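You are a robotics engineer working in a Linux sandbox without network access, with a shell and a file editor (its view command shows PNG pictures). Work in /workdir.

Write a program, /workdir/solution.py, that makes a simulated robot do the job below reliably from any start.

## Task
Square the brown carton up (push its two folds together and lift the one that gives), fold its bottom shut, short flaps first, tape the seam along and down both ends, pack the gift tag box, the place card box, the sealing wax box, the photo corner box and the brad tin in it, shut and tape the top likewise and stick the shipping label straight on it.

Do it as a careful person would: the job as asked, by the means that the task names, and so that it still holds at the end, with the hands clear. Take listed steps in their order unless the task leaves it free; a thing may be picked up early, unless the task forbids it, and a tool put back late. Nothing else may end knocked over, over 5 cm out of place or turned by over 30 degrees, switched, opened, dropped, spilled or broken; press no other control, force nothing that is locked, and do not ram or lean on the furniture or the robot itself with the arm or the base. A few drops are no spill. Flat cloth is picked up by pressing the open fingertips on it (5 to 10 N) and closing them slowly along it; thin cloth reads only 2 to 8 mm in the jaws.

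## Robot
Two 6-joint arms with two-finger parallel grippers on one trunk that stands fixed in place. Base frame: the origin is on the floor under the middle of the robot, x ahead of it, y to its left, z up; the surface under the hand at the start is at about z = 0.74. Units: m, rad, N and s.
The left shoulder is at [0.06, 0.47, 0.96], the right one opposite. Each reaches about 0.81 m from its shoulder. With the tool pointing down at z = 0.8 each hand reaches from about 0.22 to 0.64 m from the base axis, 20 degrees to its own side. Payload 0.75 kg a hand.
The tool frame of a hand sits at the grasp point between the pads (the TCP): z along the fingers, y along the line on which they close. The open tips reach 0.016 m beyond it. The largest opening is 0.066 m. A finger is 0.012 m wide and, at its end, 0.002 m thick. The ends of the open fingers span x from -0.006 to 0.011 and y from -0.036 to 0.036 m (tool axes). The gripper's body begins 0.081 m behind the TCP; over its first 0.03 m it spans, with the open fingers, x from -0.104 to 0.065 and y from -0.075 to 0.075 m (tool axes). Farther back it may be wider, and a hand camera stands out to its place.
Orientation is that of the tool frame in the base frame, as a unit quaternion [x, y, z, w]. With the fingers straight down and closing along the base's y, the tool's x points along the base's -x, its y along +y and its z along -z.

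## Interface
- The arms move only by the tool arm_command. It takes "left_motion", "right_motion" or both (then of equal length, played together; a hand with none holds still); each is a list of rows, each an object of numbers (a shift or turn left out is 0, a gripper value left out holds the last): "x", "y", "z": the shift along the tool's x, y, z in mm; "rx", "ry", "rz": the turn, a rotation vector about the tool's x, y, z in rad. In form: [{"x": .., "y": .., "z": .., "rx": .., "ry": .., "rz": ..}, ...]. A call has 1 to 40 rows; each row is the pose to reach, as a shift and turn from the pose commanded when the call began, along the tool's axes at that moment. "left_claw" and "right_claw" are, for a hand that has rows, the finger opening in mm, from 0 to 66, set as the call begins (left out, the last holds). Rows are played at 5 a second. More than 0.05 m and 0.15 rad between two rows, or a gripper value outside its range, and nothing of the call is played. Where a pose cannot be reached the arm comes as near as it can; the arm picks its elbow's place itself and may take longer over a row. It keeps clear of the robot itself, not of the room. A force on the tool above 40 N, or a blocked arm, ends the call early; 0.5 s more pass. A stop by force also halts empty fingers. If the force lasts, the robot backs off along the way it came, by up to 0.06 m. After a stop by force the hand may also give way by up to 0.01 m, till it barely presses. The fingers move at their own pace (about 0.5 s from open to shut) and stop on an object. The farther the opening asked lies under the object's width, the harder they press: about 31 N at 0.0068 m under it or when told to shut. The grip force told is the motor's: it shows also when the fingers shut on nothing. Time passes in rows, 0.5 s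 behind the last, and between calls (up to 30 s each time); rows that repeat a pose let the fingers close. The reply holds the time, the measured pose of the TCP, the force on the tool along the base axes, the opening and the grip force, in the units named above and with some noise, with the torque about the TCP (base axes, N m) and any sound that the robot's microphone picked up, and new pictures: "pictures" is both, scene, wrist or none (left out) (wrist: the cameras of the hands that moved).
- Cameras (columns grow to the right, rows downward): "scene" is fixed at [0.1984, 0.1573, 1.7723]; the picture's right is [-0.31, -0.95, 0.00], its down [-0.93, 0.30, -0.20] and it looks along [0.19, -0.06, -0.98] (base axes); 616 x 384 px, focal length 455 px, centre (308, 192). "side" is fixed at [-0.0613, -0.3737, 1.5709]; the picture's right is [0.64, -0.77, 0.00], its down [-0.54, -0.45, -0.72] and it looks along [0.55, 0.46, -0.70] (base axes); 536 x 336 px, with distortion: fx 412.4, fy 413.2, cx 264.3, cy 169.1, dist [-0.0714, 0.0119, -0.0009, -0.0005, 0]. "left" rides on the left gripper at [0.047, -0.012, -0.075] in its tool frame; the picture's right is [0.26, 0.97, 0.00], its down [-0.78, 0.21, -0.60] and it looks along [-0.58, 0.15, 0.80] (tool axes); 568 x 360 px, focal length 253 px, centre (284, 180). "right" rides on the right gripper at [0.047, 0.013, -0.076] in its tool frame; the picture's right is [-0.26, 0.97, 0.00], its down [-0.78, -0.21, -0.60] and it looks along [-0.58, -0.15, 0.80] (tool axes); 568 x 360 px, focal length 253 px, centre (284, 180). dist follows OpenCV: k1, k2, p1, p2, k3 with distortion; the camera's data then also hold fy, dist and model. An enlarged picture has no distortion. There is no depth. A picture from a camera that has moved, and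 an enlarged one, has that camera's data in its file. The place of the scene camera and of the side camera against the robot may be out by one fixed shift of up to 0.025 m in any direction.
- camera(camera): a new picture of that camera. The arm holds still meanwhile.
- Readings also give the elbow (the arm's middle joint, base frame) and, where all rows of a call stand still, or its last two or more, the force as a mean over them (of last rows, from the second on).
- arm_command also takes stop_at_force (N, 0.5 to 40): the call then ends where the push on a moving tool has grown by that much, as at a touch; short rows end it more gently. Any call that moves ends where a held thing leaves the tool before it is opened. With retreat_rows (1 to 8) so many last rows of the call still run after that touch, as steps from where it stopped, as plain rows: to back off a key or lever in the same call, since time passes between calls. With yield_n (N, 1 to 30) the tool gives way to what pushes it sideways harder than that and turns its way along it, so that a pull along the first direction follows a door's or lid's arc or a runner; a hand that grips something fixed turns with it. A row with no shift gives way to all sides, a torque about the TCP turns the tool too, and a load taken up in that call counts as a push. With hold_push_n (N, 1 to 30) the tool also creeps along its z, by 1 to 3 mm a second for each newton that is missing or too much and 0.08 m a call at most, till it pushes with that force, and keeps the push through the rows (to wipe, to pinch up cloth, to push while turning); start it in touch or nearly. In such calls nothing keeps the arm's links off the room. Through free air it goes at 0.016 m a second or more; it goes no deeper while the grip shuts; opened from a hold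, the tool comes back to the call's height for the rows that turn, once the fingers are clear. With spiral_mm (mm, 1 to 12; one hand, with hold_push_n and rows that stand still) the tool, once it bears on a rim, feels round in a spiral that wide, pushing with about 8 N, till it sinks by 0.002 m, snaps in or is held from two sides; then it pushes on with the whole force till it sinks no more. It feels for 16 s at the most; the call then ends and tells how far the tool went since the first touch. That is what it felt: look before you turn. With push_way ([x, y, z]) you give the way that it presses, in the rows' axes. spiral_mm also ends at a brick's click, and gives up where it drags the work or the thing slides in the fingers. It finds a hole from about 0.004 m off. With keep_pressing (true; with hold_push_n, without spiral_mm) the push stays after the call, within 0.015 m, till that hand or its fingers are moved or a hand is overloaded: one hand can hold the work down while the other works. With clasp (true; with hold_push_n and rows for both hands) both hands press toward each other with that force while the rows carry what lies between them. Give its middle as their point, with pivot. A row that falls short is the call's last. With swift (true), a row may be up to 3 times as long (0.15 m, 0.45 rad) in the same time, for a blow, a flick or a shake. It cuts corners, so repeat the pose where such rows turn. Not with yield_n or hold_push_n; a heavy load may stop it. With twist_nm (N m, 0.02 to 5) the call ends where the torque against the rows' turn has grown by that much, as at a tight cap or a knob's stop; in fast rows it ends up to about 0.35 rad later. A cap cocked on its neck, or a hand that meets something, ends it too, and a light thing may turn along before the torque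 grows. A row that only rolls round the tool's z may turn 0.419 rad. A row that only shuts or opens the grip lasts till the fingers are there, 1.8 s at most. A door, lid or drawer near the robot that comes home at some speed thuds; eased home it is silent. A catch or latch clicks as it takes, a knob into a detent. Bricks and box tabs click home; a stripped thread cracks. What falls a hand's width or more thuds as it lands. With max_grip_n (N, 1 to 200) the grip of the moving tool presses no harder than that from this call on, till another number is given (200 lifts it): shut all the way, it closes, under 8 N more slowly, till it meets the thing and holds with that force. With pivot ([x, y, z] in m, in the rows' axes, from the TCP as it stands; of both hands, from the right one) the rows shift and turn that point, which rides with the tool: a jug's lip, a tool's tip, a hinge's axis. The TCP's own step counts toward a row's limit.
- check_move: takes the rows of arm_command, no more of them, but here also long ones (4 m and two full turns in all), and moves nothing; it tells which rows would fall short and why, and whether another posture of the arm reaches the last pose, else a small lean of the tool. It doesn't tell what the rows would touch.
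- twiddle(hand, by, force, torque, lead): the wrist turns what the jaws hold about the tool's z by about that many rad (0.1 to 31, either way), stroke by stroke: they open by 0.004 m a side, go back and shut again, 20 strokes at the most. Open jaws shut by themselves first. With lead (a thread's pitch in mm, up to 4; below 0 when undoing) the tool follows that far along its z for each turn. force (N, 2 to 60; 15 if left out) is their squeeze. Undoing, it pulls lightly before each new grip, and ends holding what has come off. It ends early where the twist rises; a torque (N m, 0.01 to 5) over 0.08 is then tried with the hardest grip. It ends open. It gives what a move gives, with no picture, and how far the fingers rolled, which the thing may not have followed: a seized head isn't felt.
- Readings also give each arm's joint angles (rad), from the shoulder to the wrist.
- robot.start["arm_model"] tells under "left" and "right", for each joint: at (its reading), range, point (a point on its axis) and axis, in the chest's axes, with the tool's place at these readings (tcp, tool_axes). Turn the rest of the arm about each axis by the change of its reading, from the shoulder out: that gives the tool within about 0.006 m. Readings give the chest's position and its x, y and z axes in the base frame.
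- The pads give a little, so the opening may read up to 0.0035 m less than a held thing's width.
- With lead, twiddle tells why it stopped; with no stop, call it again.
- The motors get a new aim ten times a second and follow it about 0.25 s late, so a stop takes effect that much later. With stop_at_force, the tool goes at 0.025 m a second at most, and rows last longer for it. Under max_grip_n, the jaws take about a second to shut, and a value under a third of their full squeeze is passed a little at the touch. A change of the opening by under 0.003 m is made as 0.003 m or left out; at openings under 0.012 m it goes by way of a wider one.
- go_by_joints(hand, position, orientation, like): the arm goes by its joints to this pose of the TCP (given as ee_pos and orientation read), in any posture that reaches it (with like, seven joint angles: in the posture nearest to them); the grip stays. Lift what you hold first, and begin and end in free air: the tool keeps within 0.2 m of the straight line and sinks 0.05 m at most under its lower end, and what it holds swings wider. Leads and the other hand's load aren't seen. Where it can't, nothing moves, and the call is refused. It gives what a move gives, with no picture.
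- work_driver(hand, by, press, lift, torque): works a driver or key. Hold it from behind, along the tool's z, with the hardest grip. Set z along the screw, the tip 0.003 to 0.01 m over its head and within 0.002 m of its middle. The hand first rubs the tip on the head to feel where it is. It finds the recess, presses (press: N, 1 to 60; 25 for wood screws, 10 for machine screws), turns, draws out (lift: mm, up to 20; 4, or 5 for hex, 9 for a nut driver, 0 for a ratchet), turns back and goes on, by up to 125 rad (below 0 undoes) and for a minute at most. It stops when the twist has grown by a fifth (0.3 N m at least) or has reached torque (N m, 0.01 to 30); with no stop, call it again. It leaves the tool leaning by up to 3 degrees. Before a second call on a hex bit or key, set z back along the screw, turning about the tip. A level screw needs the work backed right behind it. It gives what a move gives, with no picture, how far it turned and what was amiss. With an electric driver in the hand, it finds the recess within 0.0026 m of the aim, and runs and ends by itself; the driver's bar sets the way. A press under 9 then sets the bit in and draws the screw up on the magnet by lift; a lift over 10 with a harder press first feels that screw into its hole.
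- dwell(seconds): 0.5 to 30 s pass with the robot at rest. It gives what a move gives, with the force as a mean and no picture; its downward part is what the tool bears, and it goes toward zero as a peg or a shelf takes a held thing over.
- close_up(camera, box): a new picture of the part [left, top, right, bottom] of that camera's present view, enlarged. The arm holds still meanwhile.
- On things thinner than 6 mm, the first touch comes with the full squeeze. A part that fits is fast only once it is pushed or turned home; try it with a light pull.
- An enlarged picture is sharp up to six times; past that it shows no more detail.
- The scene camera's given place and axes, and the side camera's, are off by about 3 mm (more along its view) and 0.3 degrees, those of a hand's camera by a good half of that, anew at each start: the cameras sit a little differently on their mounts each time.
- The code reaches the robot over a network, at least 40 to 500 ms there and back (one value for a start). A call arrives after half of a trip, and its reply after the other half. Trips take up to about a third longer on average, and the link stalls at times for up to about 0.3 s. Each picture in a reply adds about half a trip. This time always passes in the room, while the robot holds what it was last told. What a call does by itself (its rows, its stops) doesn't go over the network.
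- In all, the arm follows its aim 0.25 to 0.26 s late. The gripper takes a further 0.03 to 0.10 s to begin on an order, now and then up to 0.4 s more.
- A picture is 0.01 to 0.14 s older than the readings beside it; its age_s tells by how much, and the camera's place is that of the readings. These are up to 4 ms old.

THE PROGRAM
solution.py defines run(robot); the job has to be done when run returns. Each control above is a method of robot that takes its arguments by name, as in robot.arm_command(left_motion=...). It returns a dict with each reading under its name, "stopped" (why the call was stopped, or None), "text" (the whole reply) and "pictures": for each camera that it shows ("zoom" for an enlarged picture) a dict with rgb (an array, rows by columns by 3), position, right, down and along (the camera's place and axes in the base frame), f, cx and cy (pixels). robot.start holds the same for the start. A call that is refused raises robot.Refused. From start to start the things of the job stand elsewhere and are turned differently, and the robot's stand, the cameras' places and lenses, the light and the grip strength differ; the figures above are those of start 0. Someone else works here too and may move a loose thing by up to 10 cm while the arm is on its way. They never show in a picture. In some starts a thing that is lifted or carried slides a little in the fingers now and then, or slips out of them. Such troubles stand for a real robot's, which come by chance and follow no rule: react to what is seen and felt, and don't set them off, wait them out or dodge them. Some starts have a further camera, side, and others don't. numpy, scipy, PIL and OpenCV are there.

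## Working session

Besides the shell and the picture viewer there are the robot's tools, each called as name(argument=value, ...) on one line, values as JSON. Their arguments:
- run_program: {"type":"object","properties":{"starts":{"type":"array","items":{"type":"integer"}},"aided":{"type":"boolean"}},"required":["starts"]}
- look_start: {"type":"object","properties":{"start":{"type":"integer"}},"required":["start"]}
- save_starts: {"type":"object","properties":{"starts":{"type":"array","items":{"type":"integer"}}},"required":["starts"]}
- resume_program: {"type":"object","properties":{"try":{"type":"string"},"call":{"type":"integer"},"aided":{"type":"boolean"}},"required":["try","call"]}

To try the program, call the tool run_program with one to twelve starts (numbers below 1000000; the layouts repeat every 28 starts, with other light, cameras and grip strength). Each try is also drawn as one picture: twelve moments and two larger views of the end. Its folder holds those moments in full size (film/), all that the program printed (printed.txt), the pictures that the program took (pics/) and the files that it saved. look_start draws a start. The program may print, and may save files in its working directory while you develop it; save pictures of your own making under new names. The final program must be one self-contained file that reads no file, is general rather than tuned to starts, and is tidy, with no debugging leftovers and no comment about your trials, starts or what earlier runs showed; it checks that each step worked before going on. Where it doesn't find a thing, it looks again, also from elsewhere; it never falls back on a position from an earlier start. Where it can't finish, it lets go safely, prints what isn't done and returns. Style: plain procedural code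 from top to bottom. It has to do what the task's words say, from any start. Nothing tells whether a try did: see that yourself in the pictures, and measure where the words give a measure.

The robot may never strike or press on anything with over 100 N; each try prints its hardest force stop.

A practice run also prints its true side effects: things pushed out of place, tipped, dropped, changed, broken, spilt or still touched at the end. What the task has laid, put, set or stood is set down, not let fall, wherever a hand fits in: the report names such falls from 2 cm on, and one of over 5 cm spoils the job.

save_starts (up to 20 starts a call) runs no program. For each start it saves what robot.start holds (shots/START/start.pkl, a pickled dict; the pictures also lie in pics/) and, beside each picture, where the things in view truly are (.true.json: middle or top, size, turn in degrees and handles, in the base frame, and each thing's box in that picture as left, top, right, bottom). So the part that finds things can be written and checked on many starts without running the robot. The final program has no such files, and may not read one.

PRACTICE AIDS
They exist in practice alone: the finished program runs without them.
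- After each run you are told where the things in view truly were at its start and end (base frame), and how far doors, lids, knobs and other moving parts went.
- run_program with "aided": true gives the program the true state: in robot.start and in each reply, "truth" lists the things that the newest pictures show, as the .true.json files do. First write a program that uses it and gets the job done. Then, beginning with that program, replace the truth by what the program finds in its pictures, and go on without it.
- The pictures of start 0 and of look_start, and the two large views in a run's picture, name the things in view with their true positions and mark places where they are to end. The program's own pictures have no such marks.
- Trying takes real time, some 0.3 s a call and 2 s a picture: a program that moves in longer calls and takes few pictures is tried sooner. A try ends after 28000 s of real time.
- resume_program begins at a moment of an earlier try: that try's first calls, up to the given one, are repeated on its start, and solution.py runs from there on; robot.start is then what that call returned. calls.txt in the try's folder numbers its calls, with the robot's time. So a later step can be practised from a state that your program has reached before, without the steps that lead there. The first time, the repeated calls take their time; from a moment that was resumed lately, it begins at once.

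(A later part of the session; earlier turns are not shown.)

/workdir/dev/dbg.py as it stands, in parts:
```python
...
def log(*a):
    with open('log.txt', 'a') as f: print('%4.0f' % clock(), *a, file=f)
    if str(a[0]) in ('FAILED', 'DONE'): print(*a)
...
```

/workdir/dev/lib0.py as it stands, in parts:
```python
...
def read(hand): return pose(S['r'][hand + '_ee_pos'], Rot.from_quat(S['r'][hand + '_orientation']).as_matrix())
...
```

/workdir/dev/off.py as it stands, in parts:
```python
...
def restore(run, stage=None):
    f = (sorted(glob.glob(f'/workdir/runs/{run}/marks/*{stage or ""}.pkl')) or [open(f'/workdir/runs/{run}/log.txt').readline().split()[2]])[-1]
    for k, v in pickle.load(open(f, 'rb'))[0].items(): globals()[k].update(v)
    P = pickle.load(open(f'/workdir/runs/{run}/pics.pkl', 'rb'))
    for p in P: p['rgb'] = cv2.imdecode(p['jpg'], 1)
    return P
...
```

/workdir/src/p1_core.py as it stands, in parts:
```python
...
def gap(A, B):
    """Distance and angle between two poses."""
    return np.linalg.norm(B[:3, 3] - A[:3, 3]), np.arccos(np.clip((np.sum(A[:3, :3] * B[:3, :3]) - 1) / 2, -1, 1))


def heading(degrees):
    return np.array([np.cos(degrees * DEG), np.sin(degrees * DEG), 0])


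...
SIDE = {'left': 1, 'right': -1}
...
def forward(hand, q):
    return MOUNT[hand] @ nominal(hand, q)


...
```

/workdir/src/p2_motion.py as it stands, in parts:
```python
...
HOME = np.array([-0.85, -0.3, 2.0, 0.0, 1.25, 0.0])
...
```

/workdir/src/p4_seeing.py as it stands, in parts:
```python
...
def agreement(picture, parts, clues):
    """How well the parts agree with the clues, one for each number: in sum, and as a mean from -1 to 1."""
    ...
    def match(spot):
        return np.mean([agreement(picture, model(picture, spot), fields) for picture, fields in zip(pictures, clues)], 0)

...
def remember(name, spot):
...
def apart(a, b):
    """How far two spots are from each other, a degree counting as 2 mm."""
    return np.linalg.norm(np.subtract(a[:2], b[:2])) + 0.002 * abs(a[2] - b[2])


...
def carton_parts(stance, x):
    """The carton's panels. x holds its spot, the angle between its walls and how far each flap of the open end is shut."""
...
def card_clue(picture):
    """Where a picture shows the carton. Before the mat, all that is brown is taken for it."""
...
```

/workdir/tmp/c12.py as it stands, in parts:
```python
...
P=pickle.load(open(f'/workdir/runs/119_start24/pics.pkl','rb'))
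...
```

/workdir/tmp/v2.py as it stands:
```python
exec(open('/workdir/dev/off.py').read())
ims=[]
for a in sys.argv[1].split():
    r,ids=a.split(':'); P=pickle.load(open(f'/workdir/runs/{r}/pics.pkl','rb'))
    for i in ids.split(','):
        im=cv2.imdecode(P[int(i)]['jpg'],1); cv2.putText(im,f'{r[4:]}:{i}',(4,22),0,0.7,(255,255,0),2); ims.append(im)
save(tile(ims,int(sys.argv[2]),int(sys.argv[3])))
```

```bash
cd /workdir && sed -n 140,290p src/p5_carton.py; sed -n 45,110p src/p6_flaps.py; sed -n 338,375p src/p4_seeing.py
```

```text
def drift_for(spot):
    """How far the carton is slid to the right while it opens, so that it ends up in the middle."""
    return np.clip(PLACE['middle'][1] - spot[1] - 0.07, -0.06, 0)


def open_out(height, wide):
    """Push the two folds together, lift the right one, which gives, and take it well over the top, as it springs back."""
    spot, start = SPOT['carton'][:3], SPOT['carton'][3] * (STATE['stance'] == 'lying')
    if start:
        spot = np.r_[at(spot, 0.075 * np.cos(start * DEG) - 0.07, 0, 0)[:2], spot[2]]
    a, drift, slopes = heading(spot[2]), drift_for(spot) * (start < 60), [0.2, 0.2]
    ways = {hand: choose(hand, fold_ways(spot, hand, start, wide), 0, ('table', 'carton'), 0.04) for hand in SIDE}
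    high = choose('right', [[tip(folds(spot, angle, 0, drift)['right'], fold_tool(spot, 'right', 45, turn)) for angle in (90, 140)]
                            for turn in (0, -15, -30)], 0, ('carton',))[0]

    def hands(angles, squeezes):
        stations = []
        for angle, squeeze in np.broadcast(angles, squeezes):
            points = folds(spot, angle, squeeze / 1000, drift * np.interp(angle, (60, 90), (0, 1)), height + 0.0008, slopes)
            lean = between(ways['right'][-1], high, np.interp(angle, (max(start, 30), 130), (0, 1)))
            stations.append(dict(left=tip(points['left'], ways['left'][-1][:3, :3]), right=tip(points['right'], lean[:3, :3])))
        return together(stations)

    def withdraw():
        go(0.006, **hands([0], -8))
        go(0.01, **{hand: [aim(hand) @ pose(-0.03 * Z), shifted(aim(hand) @ pose(-0.03 * Z), 0.06 * Z)] for hand in SIDE})

    approach('left', ways['left'])
    approach('right', ways['right'] + hands([90, 140], 0)['right'])
    jaws(left=0, right=0)
    if not still_there():
        return
    go(0.015, **{hand: way[1] for hand, way in ways.items()})
    let_down(0.005, left=ways['left'][2], right=hands([start], -12 * (start > 0))['right'][0])
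    if not start:
        if fingertip('left')[2] > TABLE + 0.006:
            return rise(*SIDE, by=0.08)
        slopes[:] = min(0.2, 0.8 * sag('left', -a) - 0.2), 0.8 * sag('right', a) - 0.17
        go(0.004, left=hands([0], 4)['left'])
        go(0.005, **hands([0], 14))
        for _ in range(2):
            miss = height + 0.0005 - fingertip('right')[2]
            if abs(miss) < 0.0016:
                break
            go(0.005, **hands([0], 2))
            slopes[1] += np.clip(miss / 0.014, -0.25, 0.25)
            down = hands([0], 0)['right'][0]
            go(0.005, right=[shifted(down, -0.003 * a), shifted(down, 0.014 * Z - 0.003 * a)])
            let_down(0.005, right=down)
            go(0.005, **hands([0], 14))
        flat, firm = span(), min(1, 29 / max(np.linalg.norm(STATE['readings'][hand + '_wrist_force']) for hand in SIDE))
        go(0.01, **hands([4, 6, 8, 10, 12, 15, 18, 21, 25], firm * np.array([15, 16, 17, 18, 18, 15, 12, 10, 8])))
        if not 0.004 < flat - span() < 0.015:
            go(0.01, **hands([15, 8, 3, 0], [10, 10, 10, 6]))
            return withdraw()
    expect_carton('lying', np.r_[at(spot, 0.06 + drift, 0, 0)[:2], spot[2]], wall=80)
    go(0.012, **hands(np.r_[np.arange(start or 29, 94, 3), 95], 4))
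    go(0.02, left=[shifted(aim('left'), 0.01 * a + 0.03 * Z), shifted(aim('left'), 0.14 * a + 0.18 * Z)])
    go(0.015, right=hands([*range(100, 141, 5), 140, *range(135, 94, -5)], 2)['right']
       + [shifted(hands([92], 0)['right'][0], 0.05 * Z - 0.02 * a)])


def stands_open():
    """See how the carton is: flat, partly open, or well open, which is what this tells."""
    if STATE['stance'] == 'lying':
        seen = see_carton(walls=(80, 55, 30, 8))
        if seen[3] > 10:
            return seen[3] > 70
        expect_carton('flat', seen)
    see_carton()
    return False


def square_up():
    plan_middle()
    x = PLACE['middle'][0]
    goal = best_plan(lambda spot: squaring_spare(spot) + [0.25 - 0.014 * abs(spot[2] - 90), 0.2 - 3 * abs(spot[0] - x)],
                     [(x + dx, SPOT['tray'][1] - y, turn) for dx in (-0.02, 0.01) for y in (0.32, 0.34) for turn in (84, 90, 96)],
                     [0.015, 0.01, 4])
    enough = min(0.04, min(squaring_spare(goal)) - 0.03)
    tries = STATE.setdefault('fold tries', [*zip((0.749, 0.749, 0.7503, 0.7477, 0.749, 0.7515, 0.7465, 0.749), (0.012, 0.018, 0.018, 0.012) * 2)])
    for _ in tries:
        if stands_open():
            return
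        for _ in range(4 * (STATE['stance'] == 'flat')):
            if apart(SPOT['carton'], goal) < 0.008 or apart(SPOT['carton'], goal) < 0.03 and min(squaring_spare(SPOT['carton'][:3])) > enough:
                break
            slide_flat(goal)
            see_carton()
        tries.append(tries.pop(0))
        open_out(*tries[-1])
        park()
    raise Failed('the carton did not open out')


def turn_over(stance, across, z, goal, goal_z, top):
    """Clasp the carton by its end walls and give it a quarter turn into this stance. The goal is where the clasped points end up."""
    def plan(spot):
        lean = max(0, BREADTH / 4 * np.cos(SPOT['carton'][3] * DEG)) * (STATE['stance'] == 'lying')
        start = np.r_[at(spot, -lean, across, 0)[:2], spot[2]]
        return together([clasp(start, 0, z + up, 0, off) for up, off in ((0.12, 0.036 + lean), (0, 0.02 + lean), (0, -0.008))]
                        + [clasp(start + (goal - start) * t / 90, 0, top, t, -0.008) for t in range(0, 91, 5)]
                        + [clasp(goal, 0, goal_z + up, 90, off) for up, off in ((0, -0.008), (0, 0.025), (0.13, 0.04))])

    left, right = come_to_carton(plan, 0.046).values()
    go(0.02, left=left[1], right=right[1])
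    settle(*SIDE)
    if any(map(blocked, SIDE)):
        go(0.01, **{hand: aim(hand) @ pose(-0.02 * Z) for hand in SIDE})
        raise Failed('something is in the way beside the carton')
    go(0.005, left=left[2], right=right[2])
    try:
        go(0.015, left=left[3:-3], right=right[3:-3])
    finally:
        if span() > LENGTH - 0.008 and gap(aim('left'), left[2])[1] > 50 * DEG:
            expect_carton(stance, PLACE['middle'], np.zeros(4))
    go(0.008, left=left[-3:-1], right=right[-3:-1])
    go(left=left[-1], right=right[-1])
    park()
    see_carton()
    if STATE['stance'] != stance:
        raise Failed('the carton slipped out of the hands')


def shove(by):
    """Push the lying carton along the table with one hand's fingertips, so far to the left."""
    spot, hand = SPOT['carton'][:3], 'right' if by > 0 else 'left'
    side = SIDE[hand]
    wall = side * LENGTH / 2 - 0.06 * np.cos(SPOT['carton'][3] * DEG)
    way = choose(hand, [[tip(at(spot, wall + shift, 0, z), tool(spot[2] + 90 + 90 * side + turn, tilt))
                         for shift, z in ((0.025 * side, 0.92), (0.025 * side, 0.775), (by, 0.775), (by + 0.03 * side, 0.79), (by + 0.03 * side, 0.92))]
                        for tilt in (40, 50) for turn in (0, 20 * side)], 0, ('carton',))
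    approach(hand, way, 0)
    if still_there():
        go(0.02, **{hand: way[1]})
        go(0.01, **{hand: way[2:]})
        expect_carton('lying', np.r_[at(spot, by, 0, 0)[:2], spot[2]], wall=SPOT['carton'][3])
    park(hand)
    see_carton()


def stand_on_top():
    goal = PLACE['middle']
    if STATE['stance'] == 'lying':
        for _ in range(3):
            spot = SPOT['carton'][:3]
            by = (goal - spot)[:2] @ heading(spot[2])[:2]
            if abs(by) < 0.015 or min(spare(hand, [T], 0.046, ('carton',)) for hand, T in clasp(spot, 0, 0.853, 0, 0.03).items()) > -0.02:
                break
            shove(by)

def fold_short_flaps():
    """Fold both short flaps in and crease them against the end walls, so that they stay down."""
    ways = come_to_carton(lambda spot: {hand: choose(hand, crease_ways(spot, hand), 0.066, ('carton',)) for hand in SIDE}, 0.066)
    go(0.02, **{hand: way[1] for hand, way in ways.items()})
    go(0.009, **{hand: way[2:-1] for hand, way in ways.items()})
    settle(*SIDE)
    jaws(left=0.016, right=0.016)
    jaws(left=0.011, right=0.011)
    jaws(left=0.066, right=0.066)
    go(0.02, **{hand: way[-1] for hand, way in ways.items()})
    expect_carton(STATE['stance'], SPOT['carton'], SPOT['carton'][4:] * [1, 0, 1, 0] + [0, 90, 0, 90])


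def long_flap_ways(spot, hand, angles):
    """Ways for a fingertip to take a long flap, the left hand's the far one, through these angles."""
    side, arc = SIDE[hand], np.array(angles) * DEG
    outer = [(0.12, 0.1), (0.1, 0.058), *zip(0.075 - 0.058 * np.sin(arc) + 0.004 * np.cos(arc), 0.058 * np.cos(arc) + 0.004 * np.sin(arc))]
    return [[tip(on_top(spot, 0, side * across, up), tool(spot[2] + turn + 90 * side, 48)) for across, up in outer] for turn in (25, 35, 45)]


def fold_long_flaps():
    """Fold both long flaps down together. Tells whether they went all the way."""
    ways = come_to_carton(lambda spot: {hand: choose(hand, long_flap_ways(spot, hand, range(0, 96, 5)), 0, ('carton',), 0.05)
                                        for hand in SIDE}, 0)
    go(0.02, **{hand: way[1] for hand, way in ways.items()})
    go(0.01, **{hand: way[2:] for hand, way in ways.items()})
    short = max(gap(actual(hand), aim(hand))[0] for hand in SIDE)
    go(0.02, **{hand: way[-3:5:-2] + way[:1] for hand, way in ways.items()})
    expect_carton(STATE['stance'], SPOT['carton'], [45, 90, 45, 90])
    park()
    return short < 0.014 and see_carton()[[4, 6]].min() > 28


def fold_shut():
    plan_taping()
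    drag_to(PLACE['taping'])
    for _ in range(3):
        fold_short_flaps()
        park()
        see_carton()
        if fold_long_flaps():
            return
    raise Failed('the flaps do not go down')


def see_carton(reach=0.12, swing=18, walls=()):
    """Find the carton near where it is expected. Gives its spot, its walls' angle and its flaps' angles."""
    stance, guess = STATE['stance'], SPOT['carton']
    for wider in (0, 0.1):
        picture = look_at(around(guess, 0.14 + reach / 2 + wider, BLOCKS['carton'][0][3]), 0)
        seen, match, _ = max((fit_carton([picture], stance, np.r_[guess[:3], wall, guess[4:]], reach + wider, swing + 300 * wider)
                              for wall in walls or guess[3:4]), key=lambda fit: fit[2])
        if np.linalg.norm((seen - guess)[:2]) > 0.04:
            picture = look_at(around(seen, 0.18, BLOCKS['carton'][0][3]), 0)
            seen, match, _ = fit_carton([picture], stance, np.r_[seen[:4], guess[4:]], 0, 0)
        if match > 0.2:
            expect_carton(stance, seen, wall=seen[3])
            return seen
        park(*[hand for hand in SIDE if not len(ARM[hand]['held'])])
    raise Failed('the carton is not to be seen')


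def look_round():
    """Find all the things of the job. The tray, whose colour is much like the table's, is found by the things that fill it."""
    x, y = STATE['mat']
    look_for('tape gun', (x, y - 0.28, 0), 0.2)
    look_for('label', (x - 0.05, y - 0.45, 0), 0.2, 56)
    picture = look_at(around((x - 0.03, y + 0.35), 0.2), 0)
    for name in ITEMS:
        remember(name, find(name, picture, (x - 0.03, y + 0.35, 0), 0.22, 40)[0])
    outlines = np.vstack([apply(placed(SPOT[name]), shape_of(name)[0][0][1]) for name in ITEMS])
    remember('tray', bounding((0, 0, np.median([SPOT[name][2] for name in ITEMS])), outlines)[0])
    find_leaflet()
    BLOCKS.pop('unknown', None)
    expect_carton('flat', (x - 0.04, y, 90), np.zeros(4))
    see_carton(0.2, 42)
```

```bash
cd /workdir && sed -n 290,320p src/p5_carton.py; python3 tmp/v2.py "167_start146:127,128,129,131 167_start150:26,27,33,35,38" 3 420;  awk '$1>176 && $1<275' runs/167_start150/moves.txt | cut -c1-120; grep -n "def fit_carton" -A40 src/p4_seeing.py
```

```text
            shove(by)
        turn_over('inverted', 0, 0.853, goal + [0.025, 0, 0], 0.864, 0.92)
    picture = look_at(around(goal, 0.24, 0.97), 0)
    lying, standing = (fit_carton([picture], stance, np.r_[goal, 85, np.zeros(4)], 0.12, 18) for stance in ('lying', 'inverted'))
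    if lying[2] > standing[2]:
        expect_carton('lying', lying[0], wall=lying[0][3])
        raise Failed('the carton did not turn over')
    expect_carton('inverted', standing[0])


def swinging_ways(hand, spot, end, line, reach, count=2):
    """Ways for shut fingertips to push a wall round, ahead of its middle, then close in on it and shift it to the end spot."""
    side, turn = SIDE[hand], end[2] - spot[2]
    stations = [(0, 0, 0.02, 0.05), (0, 0, 0.02, 0), *[(t, 0, 0.003, 0) for t in np.linspace(0, 1, count)],
                (1, 0, -0.004, 0), (1, 1, -0.004, 0), (1, 1, 0.02, 0), (1, 1, 0.02, 0.05)]

    def fingers(turned, shift, off, up, tilt, follow):
        now, lead = line + turned * turn, np.clip((1 - turned) * turn, -22, 22)
        p = on_top(spot + shift * (end - spot), 0, 0, up - 0.022) + side * (reach + off) / np.cos(lead * DEG) * heading(now + lead)
        return tip(p, tool(follow * (now - 90) - 90 * side, tilt))

    return [[fingers(*station, tilt, follow) for station in stations] for follow in (0.5, 0.3) for tilt in (45, 38, 55)]


def best_stroke(goal):
    """Of the strokes that the arms can make: how much nearer the best brings the carton to the goal, its ways, and where it ends."""
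    spot, strokes = SPOT['carton'][:3], [(0, None, None)]
    for quarter, reach in ((0, LENGTH / 2), (90, BREADTH / 2)):
        line = (spot[2] + quarter) % 180
        for part in (1, 0.5, 0) * int(abs(line - 90) < 62):
            turn = part * (np.clip(line + goal[2] - spot[2], 36, 144) - line)
 177.5 104 l [424 173 973] err [-2.4 -1.1 -1.7] push [0. 0. 0.] F [-0. -0.  4.] w46.4
 177.5 104 r [ 464 -136  973] err [0.2 0.7 0.4] push [0. 0. 0.] F [-6. -2.  4.] w46.0
 180.0 106 l [426 157 853] err [ 0.9 -0.1  1.6] push [0. 0. 0.] F [-5.  4.  7.] w46.4
 180.0 106 r [ 462 -120  853] err [2.  0.8 9.2] push [0. 0. 0.] F [-9. -4. 14.] w46.0
 181.1 107 l [426 157 853] err [-0.7 -0.3 -2.3] push [0. 0. 0.] F [ 2. -1.  3.] w46.4
 181.1 107 r [ 462 -120  853] err [2.2 1.7 8.6] push [0. 0. 0.] F [-11.  -7.  23.] w46.0
 181.9 108 l [426 157 853] err [-1. -0. -1.] push [0. 0. 0.] F [-6.  1.  6.] w46.4
 181.9 108 r [ 462 -120  853] err [1.4 1.3 8.3] push [0. 0. 0.] F [ 3. -1. 30.] w46.0
 182.8 109 r [ 462 -120  853] err [1.4 1.3 8.3] push [0. 0. 0.] F [-2. -1. 35.] w46.0
 184.9 110 l [430 123 853] err [6.9 7.7 3.8] push [0. 0. 0.] F [-8. 13. 10.] w45.8
 184.9 110 r [457 -86 853] err [ 17.2 -12.8   8.8] push [0. 0. 0.] F [ -8. -18.  34.] w46.2
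 190.3 111 l [470 152 916] err [ 3.   7.6 -1.5] push [0. 0. 0.] F [-12.   7.   3.] w46.4
 190.3 111 r [470 -59 916] err [  1.2  -9.2 -33.8] push [0. 0. 0.] F [ -9. -10.   4.] w46.0
 193.4 112 l [470 185 860] err [-1.2 -0.7  1.4] push [0. 0. 0.] F [10. -4. -9.] w46.4
 193.4 112 r [470 -92 860] err [ -6.2  -3.8 -27.9] push [0. 0. 0.] F [  9.   5. -10.] w46.0
 195.1 113 l [470 200 990] err [ 1.2  0.8 -2.3] push [0. 0. 0.] F [-1. -0. -7.] w46.4
 195.1 113 r [ 470 -107  990] err [ -0.5  -0.6 -28.8] push [0. 0. 0.] F [ 0. -0. -7.] w46.0
 216.6 125 l [479 181 973] err [ 0.1 -1.6  1.1] push [0. 0. 0.] F [-6.  2.  3.] w46.4
 216.6 125 r [ 479 -124  973] err [-0.   1.  -0.4] push [0. 0. 0.] F [-8. -2.  4.] w46.0
 219.3 127 l [479 165 853] err [ 0.5 -1.2  0.9] push [0. 0. 0.] F [-9.  3.  7.] w46.4
 219.3 127 r [ 479 -108  853] err [2.6 1.2 9.5] push [0. 0. 0.] F [-10.  -5.  14.] w46.0
 220.2 128 l [479 165 853] err [-0.9  1.1 -0.8] push [0. 0. 0.] F [-9.  2.  7.] w46.4
 221.1 129 l [479 165 853] err [ 0.9 -1.3  1.3] push [0. 0. 0.] F [-1.  1. -7.] w46.4
 221.9 130 l [479 165 853] err [ 0.7  2.1 -0.2] push [0. 0. 0.] F [ 3. -1.  3.] w46.4
 223.1 131 l [475 185 853] err [0.1 0.4 0.3] push [0. 0. 0.] F [ 9. -3. -9.] w46.4
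 223.1 131 r [ 475 -128  853] err [1.6 1.8 9. ] push [0. 0. 0.] F [ 9.  4. -4.] w46.0
 224.8 132 r [ 477 -126 1000] err [-0.2 -3.2  9.7] push [0. 0. 0.] F [ 0. -1. -7.] w46.0
 231.0 135 l [475 185 993] err [-4.9  3.6 19.2] push [0. 0. 0.] F [-0. -0. -7.] w46.4
 246.0 142 l [479 181 973] err [ 0.1 -1.   0.5] push [0. 0. 0.] F [-5.  1.  4.] w46.4
 246.0 142 r [ 478 -124  973] err [ 0.5  0.5 -0.6] push [0. 0. 0.] F [-6. -2.  4.] w46.0
 248.6 144 l [479 165 853] err [-0.2  0.7  1.1] push [0. 0. 0.] F [-9.  3.  5.] w46.4
 248.6 144 r [ 478 -108  853] err [1.7 0.2 8.4] push [0. 0. 0.] F [-9. -5. 14.] w46.0
 249.5 145 r [ 478 -108  853] err [3.9 0.3 8.6] push [0. 0. 0.] F [-11.  -7.  23.] w46.0
 250.5 146 r [ 478 -108  853] err [2.7 0.9 8.8] push [0. 0. 0.] F [ 3.  1. 25.] w46.0
 251.3 147 r [ 478 -108  853] err [1.8 0.8 8.1] push [0. 0. 0.] F [ 0.  0. 32.] w46.0
 253.4 148 l [479 134 853] err [10.9 15.   1. ] push [0. 0. 0.] F [-13.  19.   9.] w45.5
 253.4 148 r [478 -76 853] err [ 16.3 -15.5   9.6] push [0. 0. 0.] F [-11. -21.  32.] w47.5
 258.7 149 l [470 152 916] err [ 4.6  5.5 -0.8] push [0. 0. 0.] F [-11.   7.   4.] w46.4
 258.7 149 r [470 -59 916] err [ -2.3  -7.8 -35.3] push [0. 0. 0.] F [-11.  -8.   4.] w46.0
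 261.8 150 l [470 185 860] err [-0.3 -0.7  1.5] push [0. 0. 0.] F [11. -3. -9.] w46.4
 261.8 150 r [470 -92 860] err [ -6.   -4.5 -30.1] push [0. 0. 0.] F [ 9.  6. -9.] w46.0
 263.4 151 l [470 200 990] err [ 0.9 -1.8  0.8] push [0. 0. 0.] F [-2. -0. -6.] w46.4
 263.4 151 r [ 470 -107  990] err [  1.1  -1.1 -28.6] push [0. 0. 0.] F [-0. -1. -6.] w46.0
306:def fit_carton(pictures, stance, guess, reach, swing):
307-    """The carton's spot, wall angle and flap angles in these pictures, and how well it matches there: as a mean and in sum."""
308-    clues = [[card_clue(picture)] for picture in pictures]
309-    area = sum(np.count_nonzero(paint(picture, carton_parts(stance, guess))) for picture in pictures)
310-    spread = np.array([10] + [20] * 4)
311-
312-    def score(x):
313-        if abs(x[2] - guess[2]) > swing + 15:
314-            return -np.inf
315-        parts = carton_parts(stance, x)
316-        seen = sum(agreement(picture, parts, fields)[0] for picture, fields in zip(pictures, clues))
317-        return seen / area - 0.002 * np.sum(((x - guess)[3:] / spread) ** 2)
318-
319-    x = guess
320-    if reach:
321-        x = scan(pictures[0], lambda y: carton_parts(stance, y), clues[0], guess, reach, np.arange(-swing, swing + 1, 6))
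322-    x = climb(score, x, [0.008, 0.008, 4] + [0] * 5, 2)
323-    x = climb(score, x, [0.004, 0.004, 2] + [8 * (stance != 'flat')] * 5, 4)
324-    total, match = agreement(pictures[0], carton_parts(stance, x), clues[0])
325-    return x, match, total
326-
327-
328-def at(spot, along, across, z):
329-    """A point given along the carton (to the left), across it (away from the robot) and by its height."""
330-    return np.r_[spot[:2], z] + along * heading(spot[2]) + across * heading(spot[2] - 90)
331-
332-
333-def expect_carton(stance, spot, flaps=None, wall=90):
334-    """Note how the carton rests. Its flaps count from the right-hand wall's end on: long, short, long, short."""
335-    SPOT['carton'] = np.r_[spot[:3], wall, SPOT['carton'][4:] if flaps is None else flaps]
336-    STATE['stance'] = stance
337-    BLOCKS['carton'] = [bounding(spot, np.vstack([points for _, points in carton_parts(stance, SPOT['carton'])]))]
338-
339-
340-def see_carton(reach=0.12, swing=18, walls=()):
341-    """Find the carton near where it is expected. Gives its spot, its walls' angle and its flaps' angles."""
342-    stance, guess = STATE['stance'], SPOT['carton']
343-    for wider in (0, 0.1):
344-        picture = look_at(around(guess, 0.14 + reach / 2 + wider, BLOCKS['carton'][0][3]), 0)
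345-        seen, match, _ = max((fit_carton([picture], stance, np.r_[guess[:3], wall, guess[4:]], reach + wider, swing + 300 * wider)
346-                              for wall in walls or guess[3:4]), key=lambda fit: fit[2])
```

View /workdir/tmp/a.png

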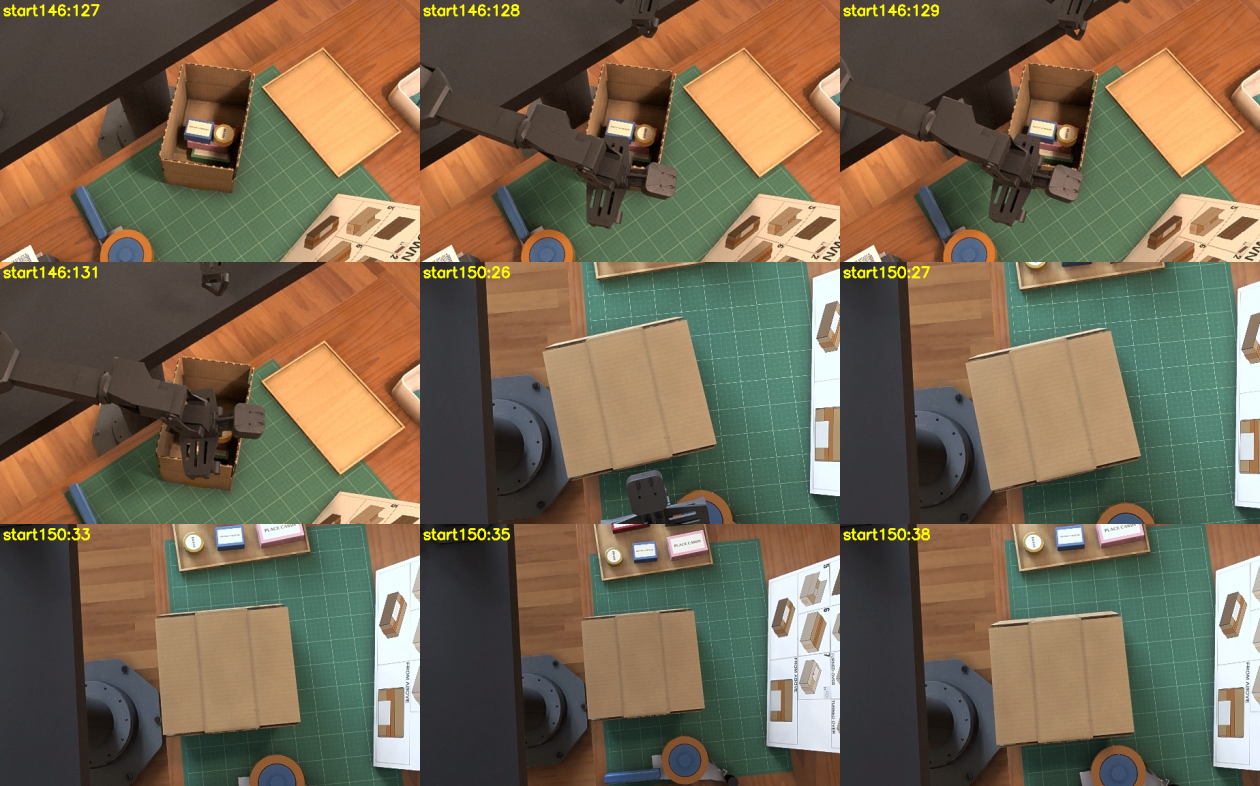

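```bash
cd /workdir && for r in 166_start140 166_start143 167_start146 167_start168; do t=$(grep -m1 "something is in the way beside the carton" runs/$r/log.txt | awk '{print $1}'); echo $r $t; awk -v t=$t '$1>t-9 && $1<t+1' runs/$r/moves.txt | cut -c1-100 | grep -v "l \[" | tail -4;  grep -B4 -m1 "something is in the way beside the carton" runs/$r/log.txt | cut -c1-100 | head -4; done; awk '$1>125 && $1<140' runs/167_start150/moves.txt | cut -c1-120; grep -m3 "tape gun" runs/167_start150/log.txt;  sed -n 235,305p src/p4_seeing.py
```

```text
166_start140 175
 168.7 103 r [ 417 -124  973] err [-0.8  0.3 -0.9] push [0. 0. 0.] F [ 0. -1.  4.] w45.5
 171.4 105 r [ 416 -108  853] err [5.7 1.1 9.8] push [0. 0. 0.] F [-9. -6. 16.] w45.5
 174.6 108 r [ 414 -128  853] err [ 4.   3.1 10.4] push [0. 0. 0.] F [ 8.  5. -2.] w45.5
 156 carton 27 lying [395  39] 96.6 [78  2 -1  1  1] m0.98 d [-1 -6] 
 156 carton 27 lying [405  -6] 97.1 [-36   4   6  -2  -4] m0.99 d [  9 -52] 
 156 MARK stand_on_top call 98 real 105
 169 carton 28 lying [395  40] 96.3 [78  1  0  1  0] m0.98 d [0 0] 
166_start143 192
 186.6 113 r [423 -38 973] err [-0.3  1.5 -0. ] push [0. 0. 0.] F [-3. -4.  2.] w45.6
 189.0 115 r [420 -23 853] err [ 0.6  3.  13.7] push [0. 0. 0.] F [-10.  -6.  17.] w45.6
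 191.7 118 r [421 -43 853] err [ 1.5  4.5 14.3] push [0. 0. 0.] F [ 9.  9. -1.] w45.6
 160 carton 31 lying [390 121] 100.5 [80 -2 -1  0  3] m0.92 d [  4 -22] 
 164 carton 32 lying [390 121] 100.0 [80  0  0  0  0] m0.92 d [0 1] 
 175 carton 33 lying [390 121] 100.5 [80 -2 -1  0  3] m0.92 d [  4 -22] 
 187 carton 34 lying [390 121] 100.0 [80  0  0  0  0] m0.92 d [0 1] 
167_start146 145
 140.3 94 r [ 433 -221  973] err [-1.1  1.7 -0.1] push [0. 0. 0.] F [-10.  -1.   2.] w45.9
 142.8 96 r [ 430 -205  853] err [ 1.2 -0.   9.9] push [0. 0. 0.] F [-13.  -5.  20.] w45.9
 145.3 99 r [ 430 -225  853] err [1.5 5.5 9.7] push [0. 0. 0.] F [9. 8. 9.] w45.9
 128 carton 27 lying [398 -45] 99.3 [ 67 -16  -1   0  -3] m0.83 d [-5  3] 
 128 carton 27 lying [394 -35] 99.3 [ 59 -21   0   0  -3] m0.76 d [-9 13] 
 128 MARK stand_on_top call 89 real 95
 140 carton 28 lying [401 -61] 100.1 [ 80 -12  -3   0   1] m0.84 d [0 0] 
167_start168 167
 161.8 95 r [ 410 -126  973] err [-2.1  0.9 -0.9] push [0. 0. 0.] F [1. 0. 3.] w46.5
 164.6 97 r [ 408 -110  853] err [ 1.8  0.6 10.3] push [0. 0. 0.] F [-8. -7. 15.] w46.5
 166.9 99 r [ 407 -130  853] err [0.8 2.6 9.3] push [0. 0. 0.] F [ 7.  6. -2.] w46.5
 149 carton 27 lying [387  38] 96.6 [76  2 -1 -1  4] m0.95 d [-4 -7] 
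 149 carton 27 lying [398 -10] 94.1 [-28   1  -2   0   1] m0.95 d [  7 -55] 
 149 MARK stand_on_top call 90 real 104
 162 carton 28 lying [387  37] 96.6 [78 -1 -5  0  3] m0.95 d [0 0] 
 126.6 80 r [ 457 -123  920] err [1.3 3.2 1.6] push [0. 0. 0.] F [-3. -2.  2.] w0.0
 129.3 82 r [ 457 -123  775] err [-0.6  2.8  1.1] push [0. 0. 0.] F [ 2. -0.  4.] w0.0
 134.4 83 r [ 455 -107  920] err [-0.2 -0.3  0.2] push [0. 0. 0.] F [ 0.  1. -7.] w0.0
  66 tape gun scene 15 [ 546 -211] 2.8 m0.98
 448 tape gun scene 57 [ 564 -166] 2.2 m0.93
 448 tape gun scene 58 [ 565 -166] 2.0 m0.97
        spot, match = glance(name, guess, reach + wider, swing)
        if match > enough:
            return remember(name, spot)
        park(*[hand for hand in SIDE if not len(ARM[hand]['held'])])
    for step in (0, 0), (0, 0.08), (0, -0.08), (0.08, 0), (-0.08, 0):
        spot = find(name, look_down(np.add(guess[:2], step)), guess, reach + 0.05, swing)[0]
        spot, match = find(name, look_down(spot), spot, 0.03, 16)
        if match > enough:
            return remember(name, spot)
    raise Failed(f'the {name} is not to be seen')


def apart(a, b):
    """How far two spots are from each other, a degree counting as 2 mm."""
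    return np.linalg.norm(np.subtract(a[:2], b[:2])) + 0.002 * abs(a[2] - b[2])


def still_in_view(name, hand):
    """From over a thing, see whether it has stayed where it was: with the hand's camera or, in doubt, the scene camera."""
    before = SPOT[name]
    for look in (lambda: take(hand), lambda: look_at(around(before, 0.1), 0)):
        spot, match = find(name, look(), before)
        along, across, _ = np.abs(apply(inverse(placed(before)), np.r_[spot[:2], 0]))
        if match > 0 and along < 0.012 and across < 0.005 and abs(spot[2] - before[2]) < 8:
            return True
    return False


def find_leaflet():
    """Keep clear of the leaflet that stands on the far side of the mat: all that is white there."""
    mat = STATE['mat']
    picture = CAMERA['scene']['whole']
    spots = corners(mat[0] + np.arange(0.05, 0.3, 0.005), mat[1] + np.arange(-0.24, 0.24, 0.005), (TABLE,))
    white = spots[sample(picture, ndimage.minimum_filter(share(picture, 'white'), 3), spots) > 0.5]
    if len(white) < 50:
        return
    near, turn = max((np.percentile((white[:, :2] - mat) @ heading(t)[:2], 0.5), t) for t in range(-30, 31, 3))
    BLOCKS['leaflet'] = [part_of((*mat, turn), near + 0.1 + 0.3 * rise, 0, 0.1, 0.22, TABLE + rise + 0.09) for rise in (0, 0.09, 0.18)]


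def carton_parts(stance, x):
    """The carton's panels. x holds its spot, the angle between its walls and how far each flap of the open end is shut."""
    if stance == 'flat':
        return [(1, apply(placed(x), corners((-0.185, 0.185), (-0.123, 0.123), (TABLE, TABLE + 0.009))))]
    axes, middle, shut = STANCES[stance]
    side = BREADTH * heading(min(x[3], 91) if stance == 'lying' else x[3])
    ring = np.array([-LENGTH * X - side, LENGTH * X - side, LENGTH * X + side, -LENGTH * X + side]) / 2
    T = placed(x, middle - (stance == 'lying') * (BREADTH - side[1]) / 2) @ pose([0, 0, 0], axes)
    panels = []
    for k in range(4):
        edge = ring[[k, (k + 1) % 4]]
        inward = np.cross(Z, unit(edge[1] - edge[0]))
        hinge = edge + 0.004 * unit(edge[1] - edge[0]) * [[1], [-1]]
        panels.append(np.vstack([edge + HEIGHT / 2 * Z, edge - HEIGHT / 2 * Z]))
        for end, angle in ((1, x[4 + k] * DEG), (-1, shut * DEG)):
            out = FLAP[k % 2] * (end * Z * np.cos(angle) + inward * np.sin(angle))
            panels.append(np.vstack([hinge, hinge + out]) + end * HEIGHT / 2 * Z)
    return [(1, apply(T, panel)) for panel in panels]


def card_clue(picture):
    """Where a picture shows the carton. Before the mat, all that is brown is taken for it."""
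    mat = mat_pixels(picture, -0.01)
    others = paint(picture, [(1, apply(placed(spot), corners((-a - 0.004, a + 0.004), (-b - 0.004, b + 0.004), (TABLE, top))))
                             for name in ('tray', 'tape gun') for spot, a, b, top in BLOCKS.get(name, [])])
    first = CAMERA['scene']['whole']
    behind = sample(first, share(first, 'card'), ground_of(picture))
    brown = np.where(mat, share(picture, 'card wood orange'), share(picture, 'card') * (1 - behind) - 0.4 * share(picture, 'wood'))
    return brown * (others == 0) - share(picture, 'mat green blue') - 0.5 * share(picture, 'white')
```

```bash
cd /workdir && cat > tmp/st.py <<'EOF'
import os,re; os.environ['OMP_NUM_THREADS']='1'; os.environ['OPENBLAS_NUM_THREADS']='1'
exec(open('/workdir/dev/off.py').read())
from multiprocessing import Pool
def one(run):
    out=[]; P=restore(run,'pack'); rng=np.random.default_rng(0)
    for line in open(f'/workdir/runs/{run}/log.txt'):
        m=re.match(r'\s*\d+ carton (\d+) (\w+) \[\s*(-?\d+)\s+(-?\d+)\] (\S+) \[(.*?)\] m(\S+) d \[\s*(-?\d+)\s+(-?\d+)\]',line)
        if not m: continue
        n,stance=int(m[1]),m[2]; p=P[n]
        if max(gap(p['tools'][h],forward(h,HOME))[0] for h in SIDE)<0.05 or stance=='flat': continue
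        g=p['spots']['carton']; x=np.r_[int(m[3])/1000,int(m[4])/1000,float(m[5]),[float(v) for v in m[6].split()]]
        for k in ('tray','tape gun'): remember(k,p['spots'][k])
        c=[card_clue(p)]; A=lambda y: agreement(p,carton_parts(stance,y),c)[1]
        m1,m0=A(x),A(g)
        sh=[max(A(g+np.r_[d*heading(t)[:2],np.zeros(6)]) for t in range(0,360,45)) for d in (0.02,0.03)]
        out.append((run,n,p['stage'],stance,apart(x,g),m1,m1-m0,m1-sh[0],m1-sh[1]))
    return out
runs=[os.path.basename(r) for b in sys.argv[1:] for r in glob.glob(f'/workdir/runs/{b}_start*')]
with Pool(2) as pool: R=sum(pool.map(one,runs),[])
pickle.dump(R,open('tmp/st.pkl','wb'))
for r in R:
    if r[4]>0.009: print(r[0][-3:],*r[1:4],'apart %.3f m %.2f gain %.3f'%r[4:7])
ok=np.array([r[4:] for r in R if r[4]<0.009])
for lo,hi in ((0,.3),(.3,.5),(.5,.7),(.7,1.1)):
    s=ok[(ok[:,1]>lo)&(ok[:,1]<=hi)]
    if len(s): print(lo,hi,len(s),'gain',np.percentile(s[:,2],[50,100]).round(3),'20mm',np.percentile(s[:,3],[0,10,50]).round(3),'30mm',np.percentile(s[:,4],[0,10,50]).round(3))
EOF
time python3 tmp/st.py 167 166
```

```text
146 65 turn_round inverted apart 0.020 m 0.73 gain 0.060
146 128 fold_shut2 upright apart 0.016 m 0.23 gain -0.017
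146 129 fold_shut2 upright apart 0.114 m 0.21 gain -0.012
146 130 fold_shut2 upright apart 0.108 m 0.20 gain -0.012
146 131 fold_shut2 upright apart 0.095 m 0.33 gain 0.174
146 132 fold_shut2 upright apart 0.095 m 0.33 gain 0.176
146 133 fold_shut2 upright apart 0.015 m 0.23 gain -0.021
146 134 fold_shut2 upright apart 0.104 m 0.22 gain -0.014
146 135 fold_shut2 upright apart 0.109 m 0.21 gain -0.022
146 136 fold_shut2 upright apart 0.101 m 0.33 gain 0.183
146 137 fold_shut2 upright apart 0.100 m 0.33 gain 0.184
146 138 fold_shut2 upright apart 0.017 m 0.22 gain -0.032
146 139 fold_shut2 upright apart 0.126 m 0.22 gain -0.004
146 140 fold_shut2 upright apart 0.127 m 0.21 gain -0.005
146 141 fold_shut2 upright apart 0.120 m 0.46 gain 0.240
146 142 fold_shut2 upright apart 0.121 m 0.45 gain 0.242
146 172 turn_round2 upright apart 0.017 m 0.82 gain 0.056
146 174 turn_round2 upright apart 0.035 m 0.83 gain 0.121
146 203 stick_label upright apart 0.020 m 0.76 gain 0.095
147 60 turn_round inverted apart 0.021 m 0.90 gain 0.064
147 64 turn_round inverted apart 0.009 m 0.86 gain 0.029
147 90 stand_upright inverted apart 0.009 m 0.97 gain 0.042
147 154 turn_round2 upright apart 0.014 m 0.92 gain 0.063
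147 156 turn_round2 upright apart 0.039 m 0.95 gain 0.227
147 185 stick_label upright apart 0.021 m 0.94 gain 0.088
166 67 turn_round inverted apart 0.014 m 0.94 gain 0.056
166 97 stand_upright inverted apart 0.011 m 0.97 gain 0.042
166 161 turn_round2 upright apart 0.021 m 0.95 gain 0.130
166 163 turn_round2 upright apart 0.035 m 0.97 gain 0.202
166 192 stick_label upright apart 0.024 m 0.95 gain 0.089
166 194 stick_label upright apart 0.013 m 0.95 gain 0.052
165 65 turn_round inverted apart 0.029 m 0.72 gain 0.095
165 162 turn_round2 upright apart 0.020 m 0.80 gain 0.086
165 164 turn_round2 upright apart 0.029 m 0.83 gain 0.078
165 166 turn_round2 upright apart 0.011 m 0.82 gain 0.046
165 193 stick_label upright apart 0.024 m 0.71 gain 0.075
165 195 stick_label upright apart 0.017 m 0.70 gain 0.048
165 197 stick_label upright apart 0.015 m 0.71 gain 0.036
167 59 turn_round inverted apart 0.022 m 0.94 gain 0.095
167 145 lay_strip3 upright apart 0.016 m 0.90 gain 0.110
156 59 turn_round inverted apart 0.012 m 0.78 gain 0.039
156 87 stand_upright inverted apart 0.012 m 0.83 gain 0.025
156 151 turn_round2 upright apart 0.018 m 0.84 gain 0.067
156 153 turn_round2 upright apart 0.040 m 0.91 gain 0.213
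156 182 stick_label upright apart 0.018 m 0.79 gain 0.050
164 60 turn_round inverted apart 0.018 m 0.96 gain 0.051
164 88 stand_upright inverted apart 0.015 m 0.98 gain 0.105
164 160 turn_round2 upright apart 0.021 m 0.96 gain 0.110
164 162 turn_round2 upright apart 0.035 m 0.97 gain 0.186
164 191 stick_label upright apart 0.024 m 0.88 gain 0.096
164 193 stick_label upright apart 0.012 m 0.87 gain 0.033
168 63 turn_round inverted apart 0.019 m 0.91 gain 0.093
168 67 turn_round inverted apart 0.010 m 0.91 gain 0.024
168 175 turn_round2 upright apart 0.026 m 0.92 gain 0.173
168 177 turn_round2 upright apart 0.037 m 0.95 gain 0.202
168 206 stick_label upright apart 0.020 m 0.93 gain 0.076
150 82 turn_round inverted apart 0.108 m 0.59 gain 0.331
150 83 turn_round inverted apart 0.125 m 0.66 gain 0.409
150 85 turn_round inverted apart 0.095 m 0.61 gain 0.341
150 87 turn_round inverted apart 0.084 m 0.44 gain 0.405
150 88 turn_round inverted apart 0.080 m 0.44 gain 0.404
150 90 turn_round inverted apart 0.018 m 0.54 gain 0.135
150 92 turn_round inverted apart 0.020 m 0.79 gain 0.113
150 103 lay_strip2 inverted apart 0.010 m 0.79 gain 0.043
150 120 stand_upright inverted apart 0.016 m 0.81 gain 0.066
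150 184 turn_round2 upright apart 0.017 m 0.81 gain 0.062
150 186 turn_round2 upright apart 0.041 m 0.88 gain 0.190
150 188 turn_round2 upright apart 0.014 m 0.85 gain 0.119
150 217 stick_label upright apart 0.032 m 0.72 gain 0.131
155 63 turn_round inverted apart 0.016 m 0.83 gain 0.037
155 65 turn_round inverted apart 0.011 m 0.86 gain 0.050
155 93 stand_upright inverted apart 0.010 m 0.86 gain 0.019
155 157 turn_round2 upright apart 0.018 m 0.92 gain 0.077
155 159 turn_round2 upright apart 0.041 m 0.95 gain 0.181
155 161 turn_round2 upright apart 0.009 m 0.96 gain 0.037
155 188 stick_label upright apart 0.021 m 0.89 gain 0.082
159 62 turn_round inverted apart 0.022 m 0.80 gain 0.127
159 156 turn_round2 upright apart 0.017 m 0.80 gain 0.059
159 158 turn_round2 upright apart 0.039 m 0.85 gain 0.160
159 187 stick_label upright apart 0.033 m 0.70 gain 0.109
154 62 turn_round inverted apart 0.013 m 0.83 gain 0.063
154 90 stand_upright inverted apart 0.009 m 0.71 gain 0.024
154 154 turn_round2 upright apart 0.020 m 0.93 gain 0.125
154 156 turn_round2 upright apart 0.035 m 0.88 gain 0.235
154 158 turn_round2 upright apart 0.009 m 0.95 gain 0.055
154 185 stick_label upright apart 0.016 m 0.82 gain 0.074
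142 60 turn_round inverted apart 0.009 m 0.96 gain 0.031
142 88 stand_upright inverted apart 0.010 m 0.97 gain 0.034
142 152 turn_round2 upright apart 0.017 m 0.96 gain 0.086
142 154 turn_round2 upright apart 0.040 m 0.97 gain 0.247
142 156 turn_round2 upright apart 0.011 m 0.97 gain 0.060
142 183 stick_label upright apart 0.021 m 0.96 gain 0.090
131 66 turn_round inverted apart 0.010 m 0.84 gain 0.025
131 171 turn_round2 upright apart 0.012 m 0.83 gain 0.058
131 173 turn_round2 upright apart 0.039 m 0.88 gain 0.184
131 202 stick_label upright apart 0.031 m 0.78 gain 0.128
141 59 turn_round inverted apart 0.021 m 0.97 gain 0.064
141 63 turn_round inverted apart 0.009 m 0.98 gain 0.026
141 89 stand_upright inverted apart 0.014 m 0.94 gain 0.047
141 110 pack upright apart 0.009 m 0.44 gain 0.008
141 153 turn_round2 upright apart 0.029 m 0.98 gain 0.203
141 155 turn_round2 upright apart 0.039 m 0.98 gain 0.244
141 184 stick_label upright apart 0.024 m 0.97 gain 0.096
143 75 turn_round inverted apart 0.018 m 0.89 gain 0.097
143 77 turn_round inverted apart 0.011 m 0.91 gain 0.065
143 79 turn_round inverted apart 0.010 m 0.85 gain 0.042
143 105 stand_upright inverted apart 0.012 m 0.79 gain 0.024
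143 173 turn_round2 upright apart 0.028 m 0.97 gain 0.185
143 175 turn_round2 upright apart 0.045 m 0.98 gain 0.244
143 177 turn_round2 upright apart 0.009 m 0.96 gain 0.073
143 204 stick_label upright apart 0.025 m 0.92 gain 0.106
140 65 turn_round inverted apart 0.024 m 0.96 gain 0.146
140 67 turn_round inverted apart 0.009 m 0.96 gain 0.054
140 69 turn_round inverted apart 0.009 m 0.94 gain 0.027
132 59 turn_round inverted apart 0.018 m 0.91 gain 0.072
132 87 stand_upright inverted apart 0.010 m 0.85 gain 0.012
132 153 turn_round2 upright apart 0.022 m 0.90 gain 0.103
132 155 turn_round2 upright apart 0.035 m 0.95 gain 0.145
132 157 turn_round2 upright apart 0.013 m 0.94 gain 0.111
132 186 stick_label upright apart 0.027 m 0.83 gain 0.088
132 188 stick_label upright apart 0.017 m 0.79 gain 0.038
138 61 turn_round inverted apart 0.015 m 0.87 gain 0.060
138 91 stand_upright inverted apart 0.011 m 0.82 gain 0.031
134 59 turn_round inverted apart 0.021 m 0.91 gain 0.110
134 63 turn_round inverted apart 0.011 m 0.85 gain 0.035
134 89 stand_upright inverted apart 0.020 m 0.95 gain 0.143
134 153 turn_round2 upright apart 0.031 m 0.94 gain 0.215
134 155 turn_round2 upright apart 0.039 m 0.95 gain 0.238
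134 184 stick_label upright apart 0.020 m 0.94 gain 0.080
137 30 fold_shut inverted apart 0.012 m 0.71 gain 0.133
137 63 turn_round inverted apart 0.023 m 0.91 gain 0.087
137 189 turn_round2 upright apart 0.029 m 0.88 gain 0.190
137 191 turn_round2 upright apart 0.027 m 0.89 gain 0.116
137 193 turn_round2 upright apart 0.014 m 0.90 gain 0.069
137 195 turn_round2 upright apart 0.010 m 0.90 gain 0.040
137 222 stick_label upright apart 0.021 m 0.85 gain 0.075
136 64 turn_round inverted apart 0.028 m 0.90 gain 0.141
136 92 stand_upright inverted apart 0.012 m 0.89 gain 0.027
136 156 turn_round2 upright apart 0.037 m 0.96 gain 0.283
136 158 turn_round2 upright apart 0.042 m 0.99 gain 0.230
136 187 stick_label upright apart 0.026 m 0.87 gain 0.095
135 59 turn_round inverted apart 0.018 m 0.96 gain 0.085
135 89 stand_upright inverted apart 0.011 m 0.97 gain 0.047
135 154 turn_round2 upright apart 0.018 m 0.97 gain 0.096
135 156 turn_round2 upright apart 0.031 m 0.98 gain 0.175
135 158 turn_round2 upright apart 0.014 m 0.97 gain 0.081
135 187 stick_label upright apart 0.019 m 0.96 gain 0.075
133 64 turn_round inverted apart 0.023 m 0.93 gain 0.125
133 94 stand_upright inverted apart 0.016 m 0.85 gain 0.063
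133 158 turn_round2 upright apart 0.012 m 0.88 gain 0.062
133 160 turn_round2 upright apart 0.036 m 0.92 gain 0.166
133 162 turn_round2 upright apart 0.012 m 0.89 gain 0.126
133 189 stick_label upright apart 0.019 m 0.81 gain 0.090
0 0.3 14 gain [0.002 0.008] 20mm [-0.009  0.011  0.045] 30mm [-0.     0.013  0.071]
0.3 0.5 105 gain [0.001 0.052] 20mm [0.007 0.026 0.078] 30mm [0.015 0.057 0.118]
0.5 0.7 179 gain [0.001 0.107] 20mm [-0.009  0.062  0.1  ] 30mm [0.038 0.102 0.154]
0.7 1.1 533 gain [0.    0.282] 20mm [-0.011  0.074  0.107] 30mm [0.032 0.12  0.168]
real	0m39.020s
user	1m8.340s
sys	0m6.080s
```

```bash
cd /workdir && awk '/MARK turn_round /{f=1} /MARK lay_strip2/{f=0} f' runs/167_start150/log.txt | cut -c1-110; python3 tmp/v2.py "167_start150:79,80,81,82,83,84,85,87,89" 3 400; sed -n 320,375p src/p5_carton.py; grep -n "'tape gun'" src/p4_seeing.py
```

```text
 569 MARK turn_round call 327 real 365
 576 carton 81 inverted [405   1] 131.0 [88 90 90 90 90] m0.81 d [0 0] 
 585 carton 82 inverted [378  33] 69.0 [ 96 104  92  56  96] m0.59 d [-22  36] 
 585 carton 83 inverted [380  33] 77.8 [ 88 107  90  50 103] m0.67 d [2 0] 
 592 carton 84 inverted [380  32] 78.0 [ 88 108  89  50 101] m0.67 d [ 0 -1] 
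 601 carton 85 inverted [357  58] 66.5 [ 90 120  93  51 115] m0.62 d [-19  28] 
 606 carton 86 inverted [358  57] 67.5 [ 90 119  95  50 120] m0.62 d [ 1 -1] 
 615 carton 87 inverted [303  97] 44.5 [ 90 115  90  61  89] m0.44 d [-53  40] 
 615 carton 88 inverted [304  95] 43.8 [ 92 112  93  61  92] m0.44 d [ 1 -2] 
 624 carton 89 inverted [301  98] 42.8 [ 92 115  92  62  72] m0.38 d [-2  3] 
 633 carton 90 inverted [313  80] -44.5 [ 86 136  85  47  68] m0.54 d [ 13 -12] 
 641 carton 91 inverted [313  80] -44.5 [86 91 89 90 90] m0.43 d [0 0] 
 652 carton 92 inverted [419  -5] -41.5 [88 90 90 90 90] m0.79 d [ 9 10] 
 661 carton 93 inverted [419  -5] -41.2 [88 90 90 90 90] m0.78 d [ 0 -1] 
 670 carton 94 inverted [411 -14] -44.5 [88 90 90 89 90] m0.77 d [3 1] 
            turn = part * (np.clip(line + goal[2] - spot[2], 36, 144) - line)
            along = heading(line + turn)
            end = spot + along * (along @ (goal - spot)) + turn * Z
            ways = {hand: choose(hand, swinging_ways(hand, spot, end, line, reach, 19), 0, ('carton',)) for hand in SIDE}
            if all(ease(hand, way)[1] is not None for hand, way in ways.items()):
                strokes.append((apart(spot, goal) - apart(end, goal), ways, end))
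                break
    return max(strokes, key=lambda stroke: stroke[0])


def swing_to(goal):
    """Take the carton between two fingertips and turn it, stroke by stroke, until it stands at the goal."""
    for _ in range(9):
        gain, ways, end = best_stroke(goal)
        if gain < 0.014:
            return park()
        come_near(ways, 0)
        if not still_there():
            continue
        go(**{hand: way[1] for hand, way in ways.items()})
        go(0.006, **{hand: way[2] for hand, way in ways.items()})
        go(0.012, **{hand: way[3:] for hand, way in ways.items()})
        expect_carton(STATE['stance'], end)
        see_carton()
    raise Failed('the carton could not be turned round')


def stand_upright():
    goal = PLACE['middle']
    if STATE['stance'] == 'inverted':
        swing_to(goal)
        turn_over('on its side', -0.03, 0.864, goal + [0.02, 0, 0], 0.8465, 0.915)
    if STATE['stance'] == 'on its side':
        turn_over('upright', -0.033, 0.851, goal + [0.0325, 0, 0], 0.824, 0.9)
113:    if name == 'tape gun':
202:    if name == 'tape gun':
299:                             for name in ('tray', 'tape gun') for spot, a, b, top in BLOCKS.get(name, [])])
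360:    look_for('tape gun', (x, y - 0.28, 0), 0.2)
```

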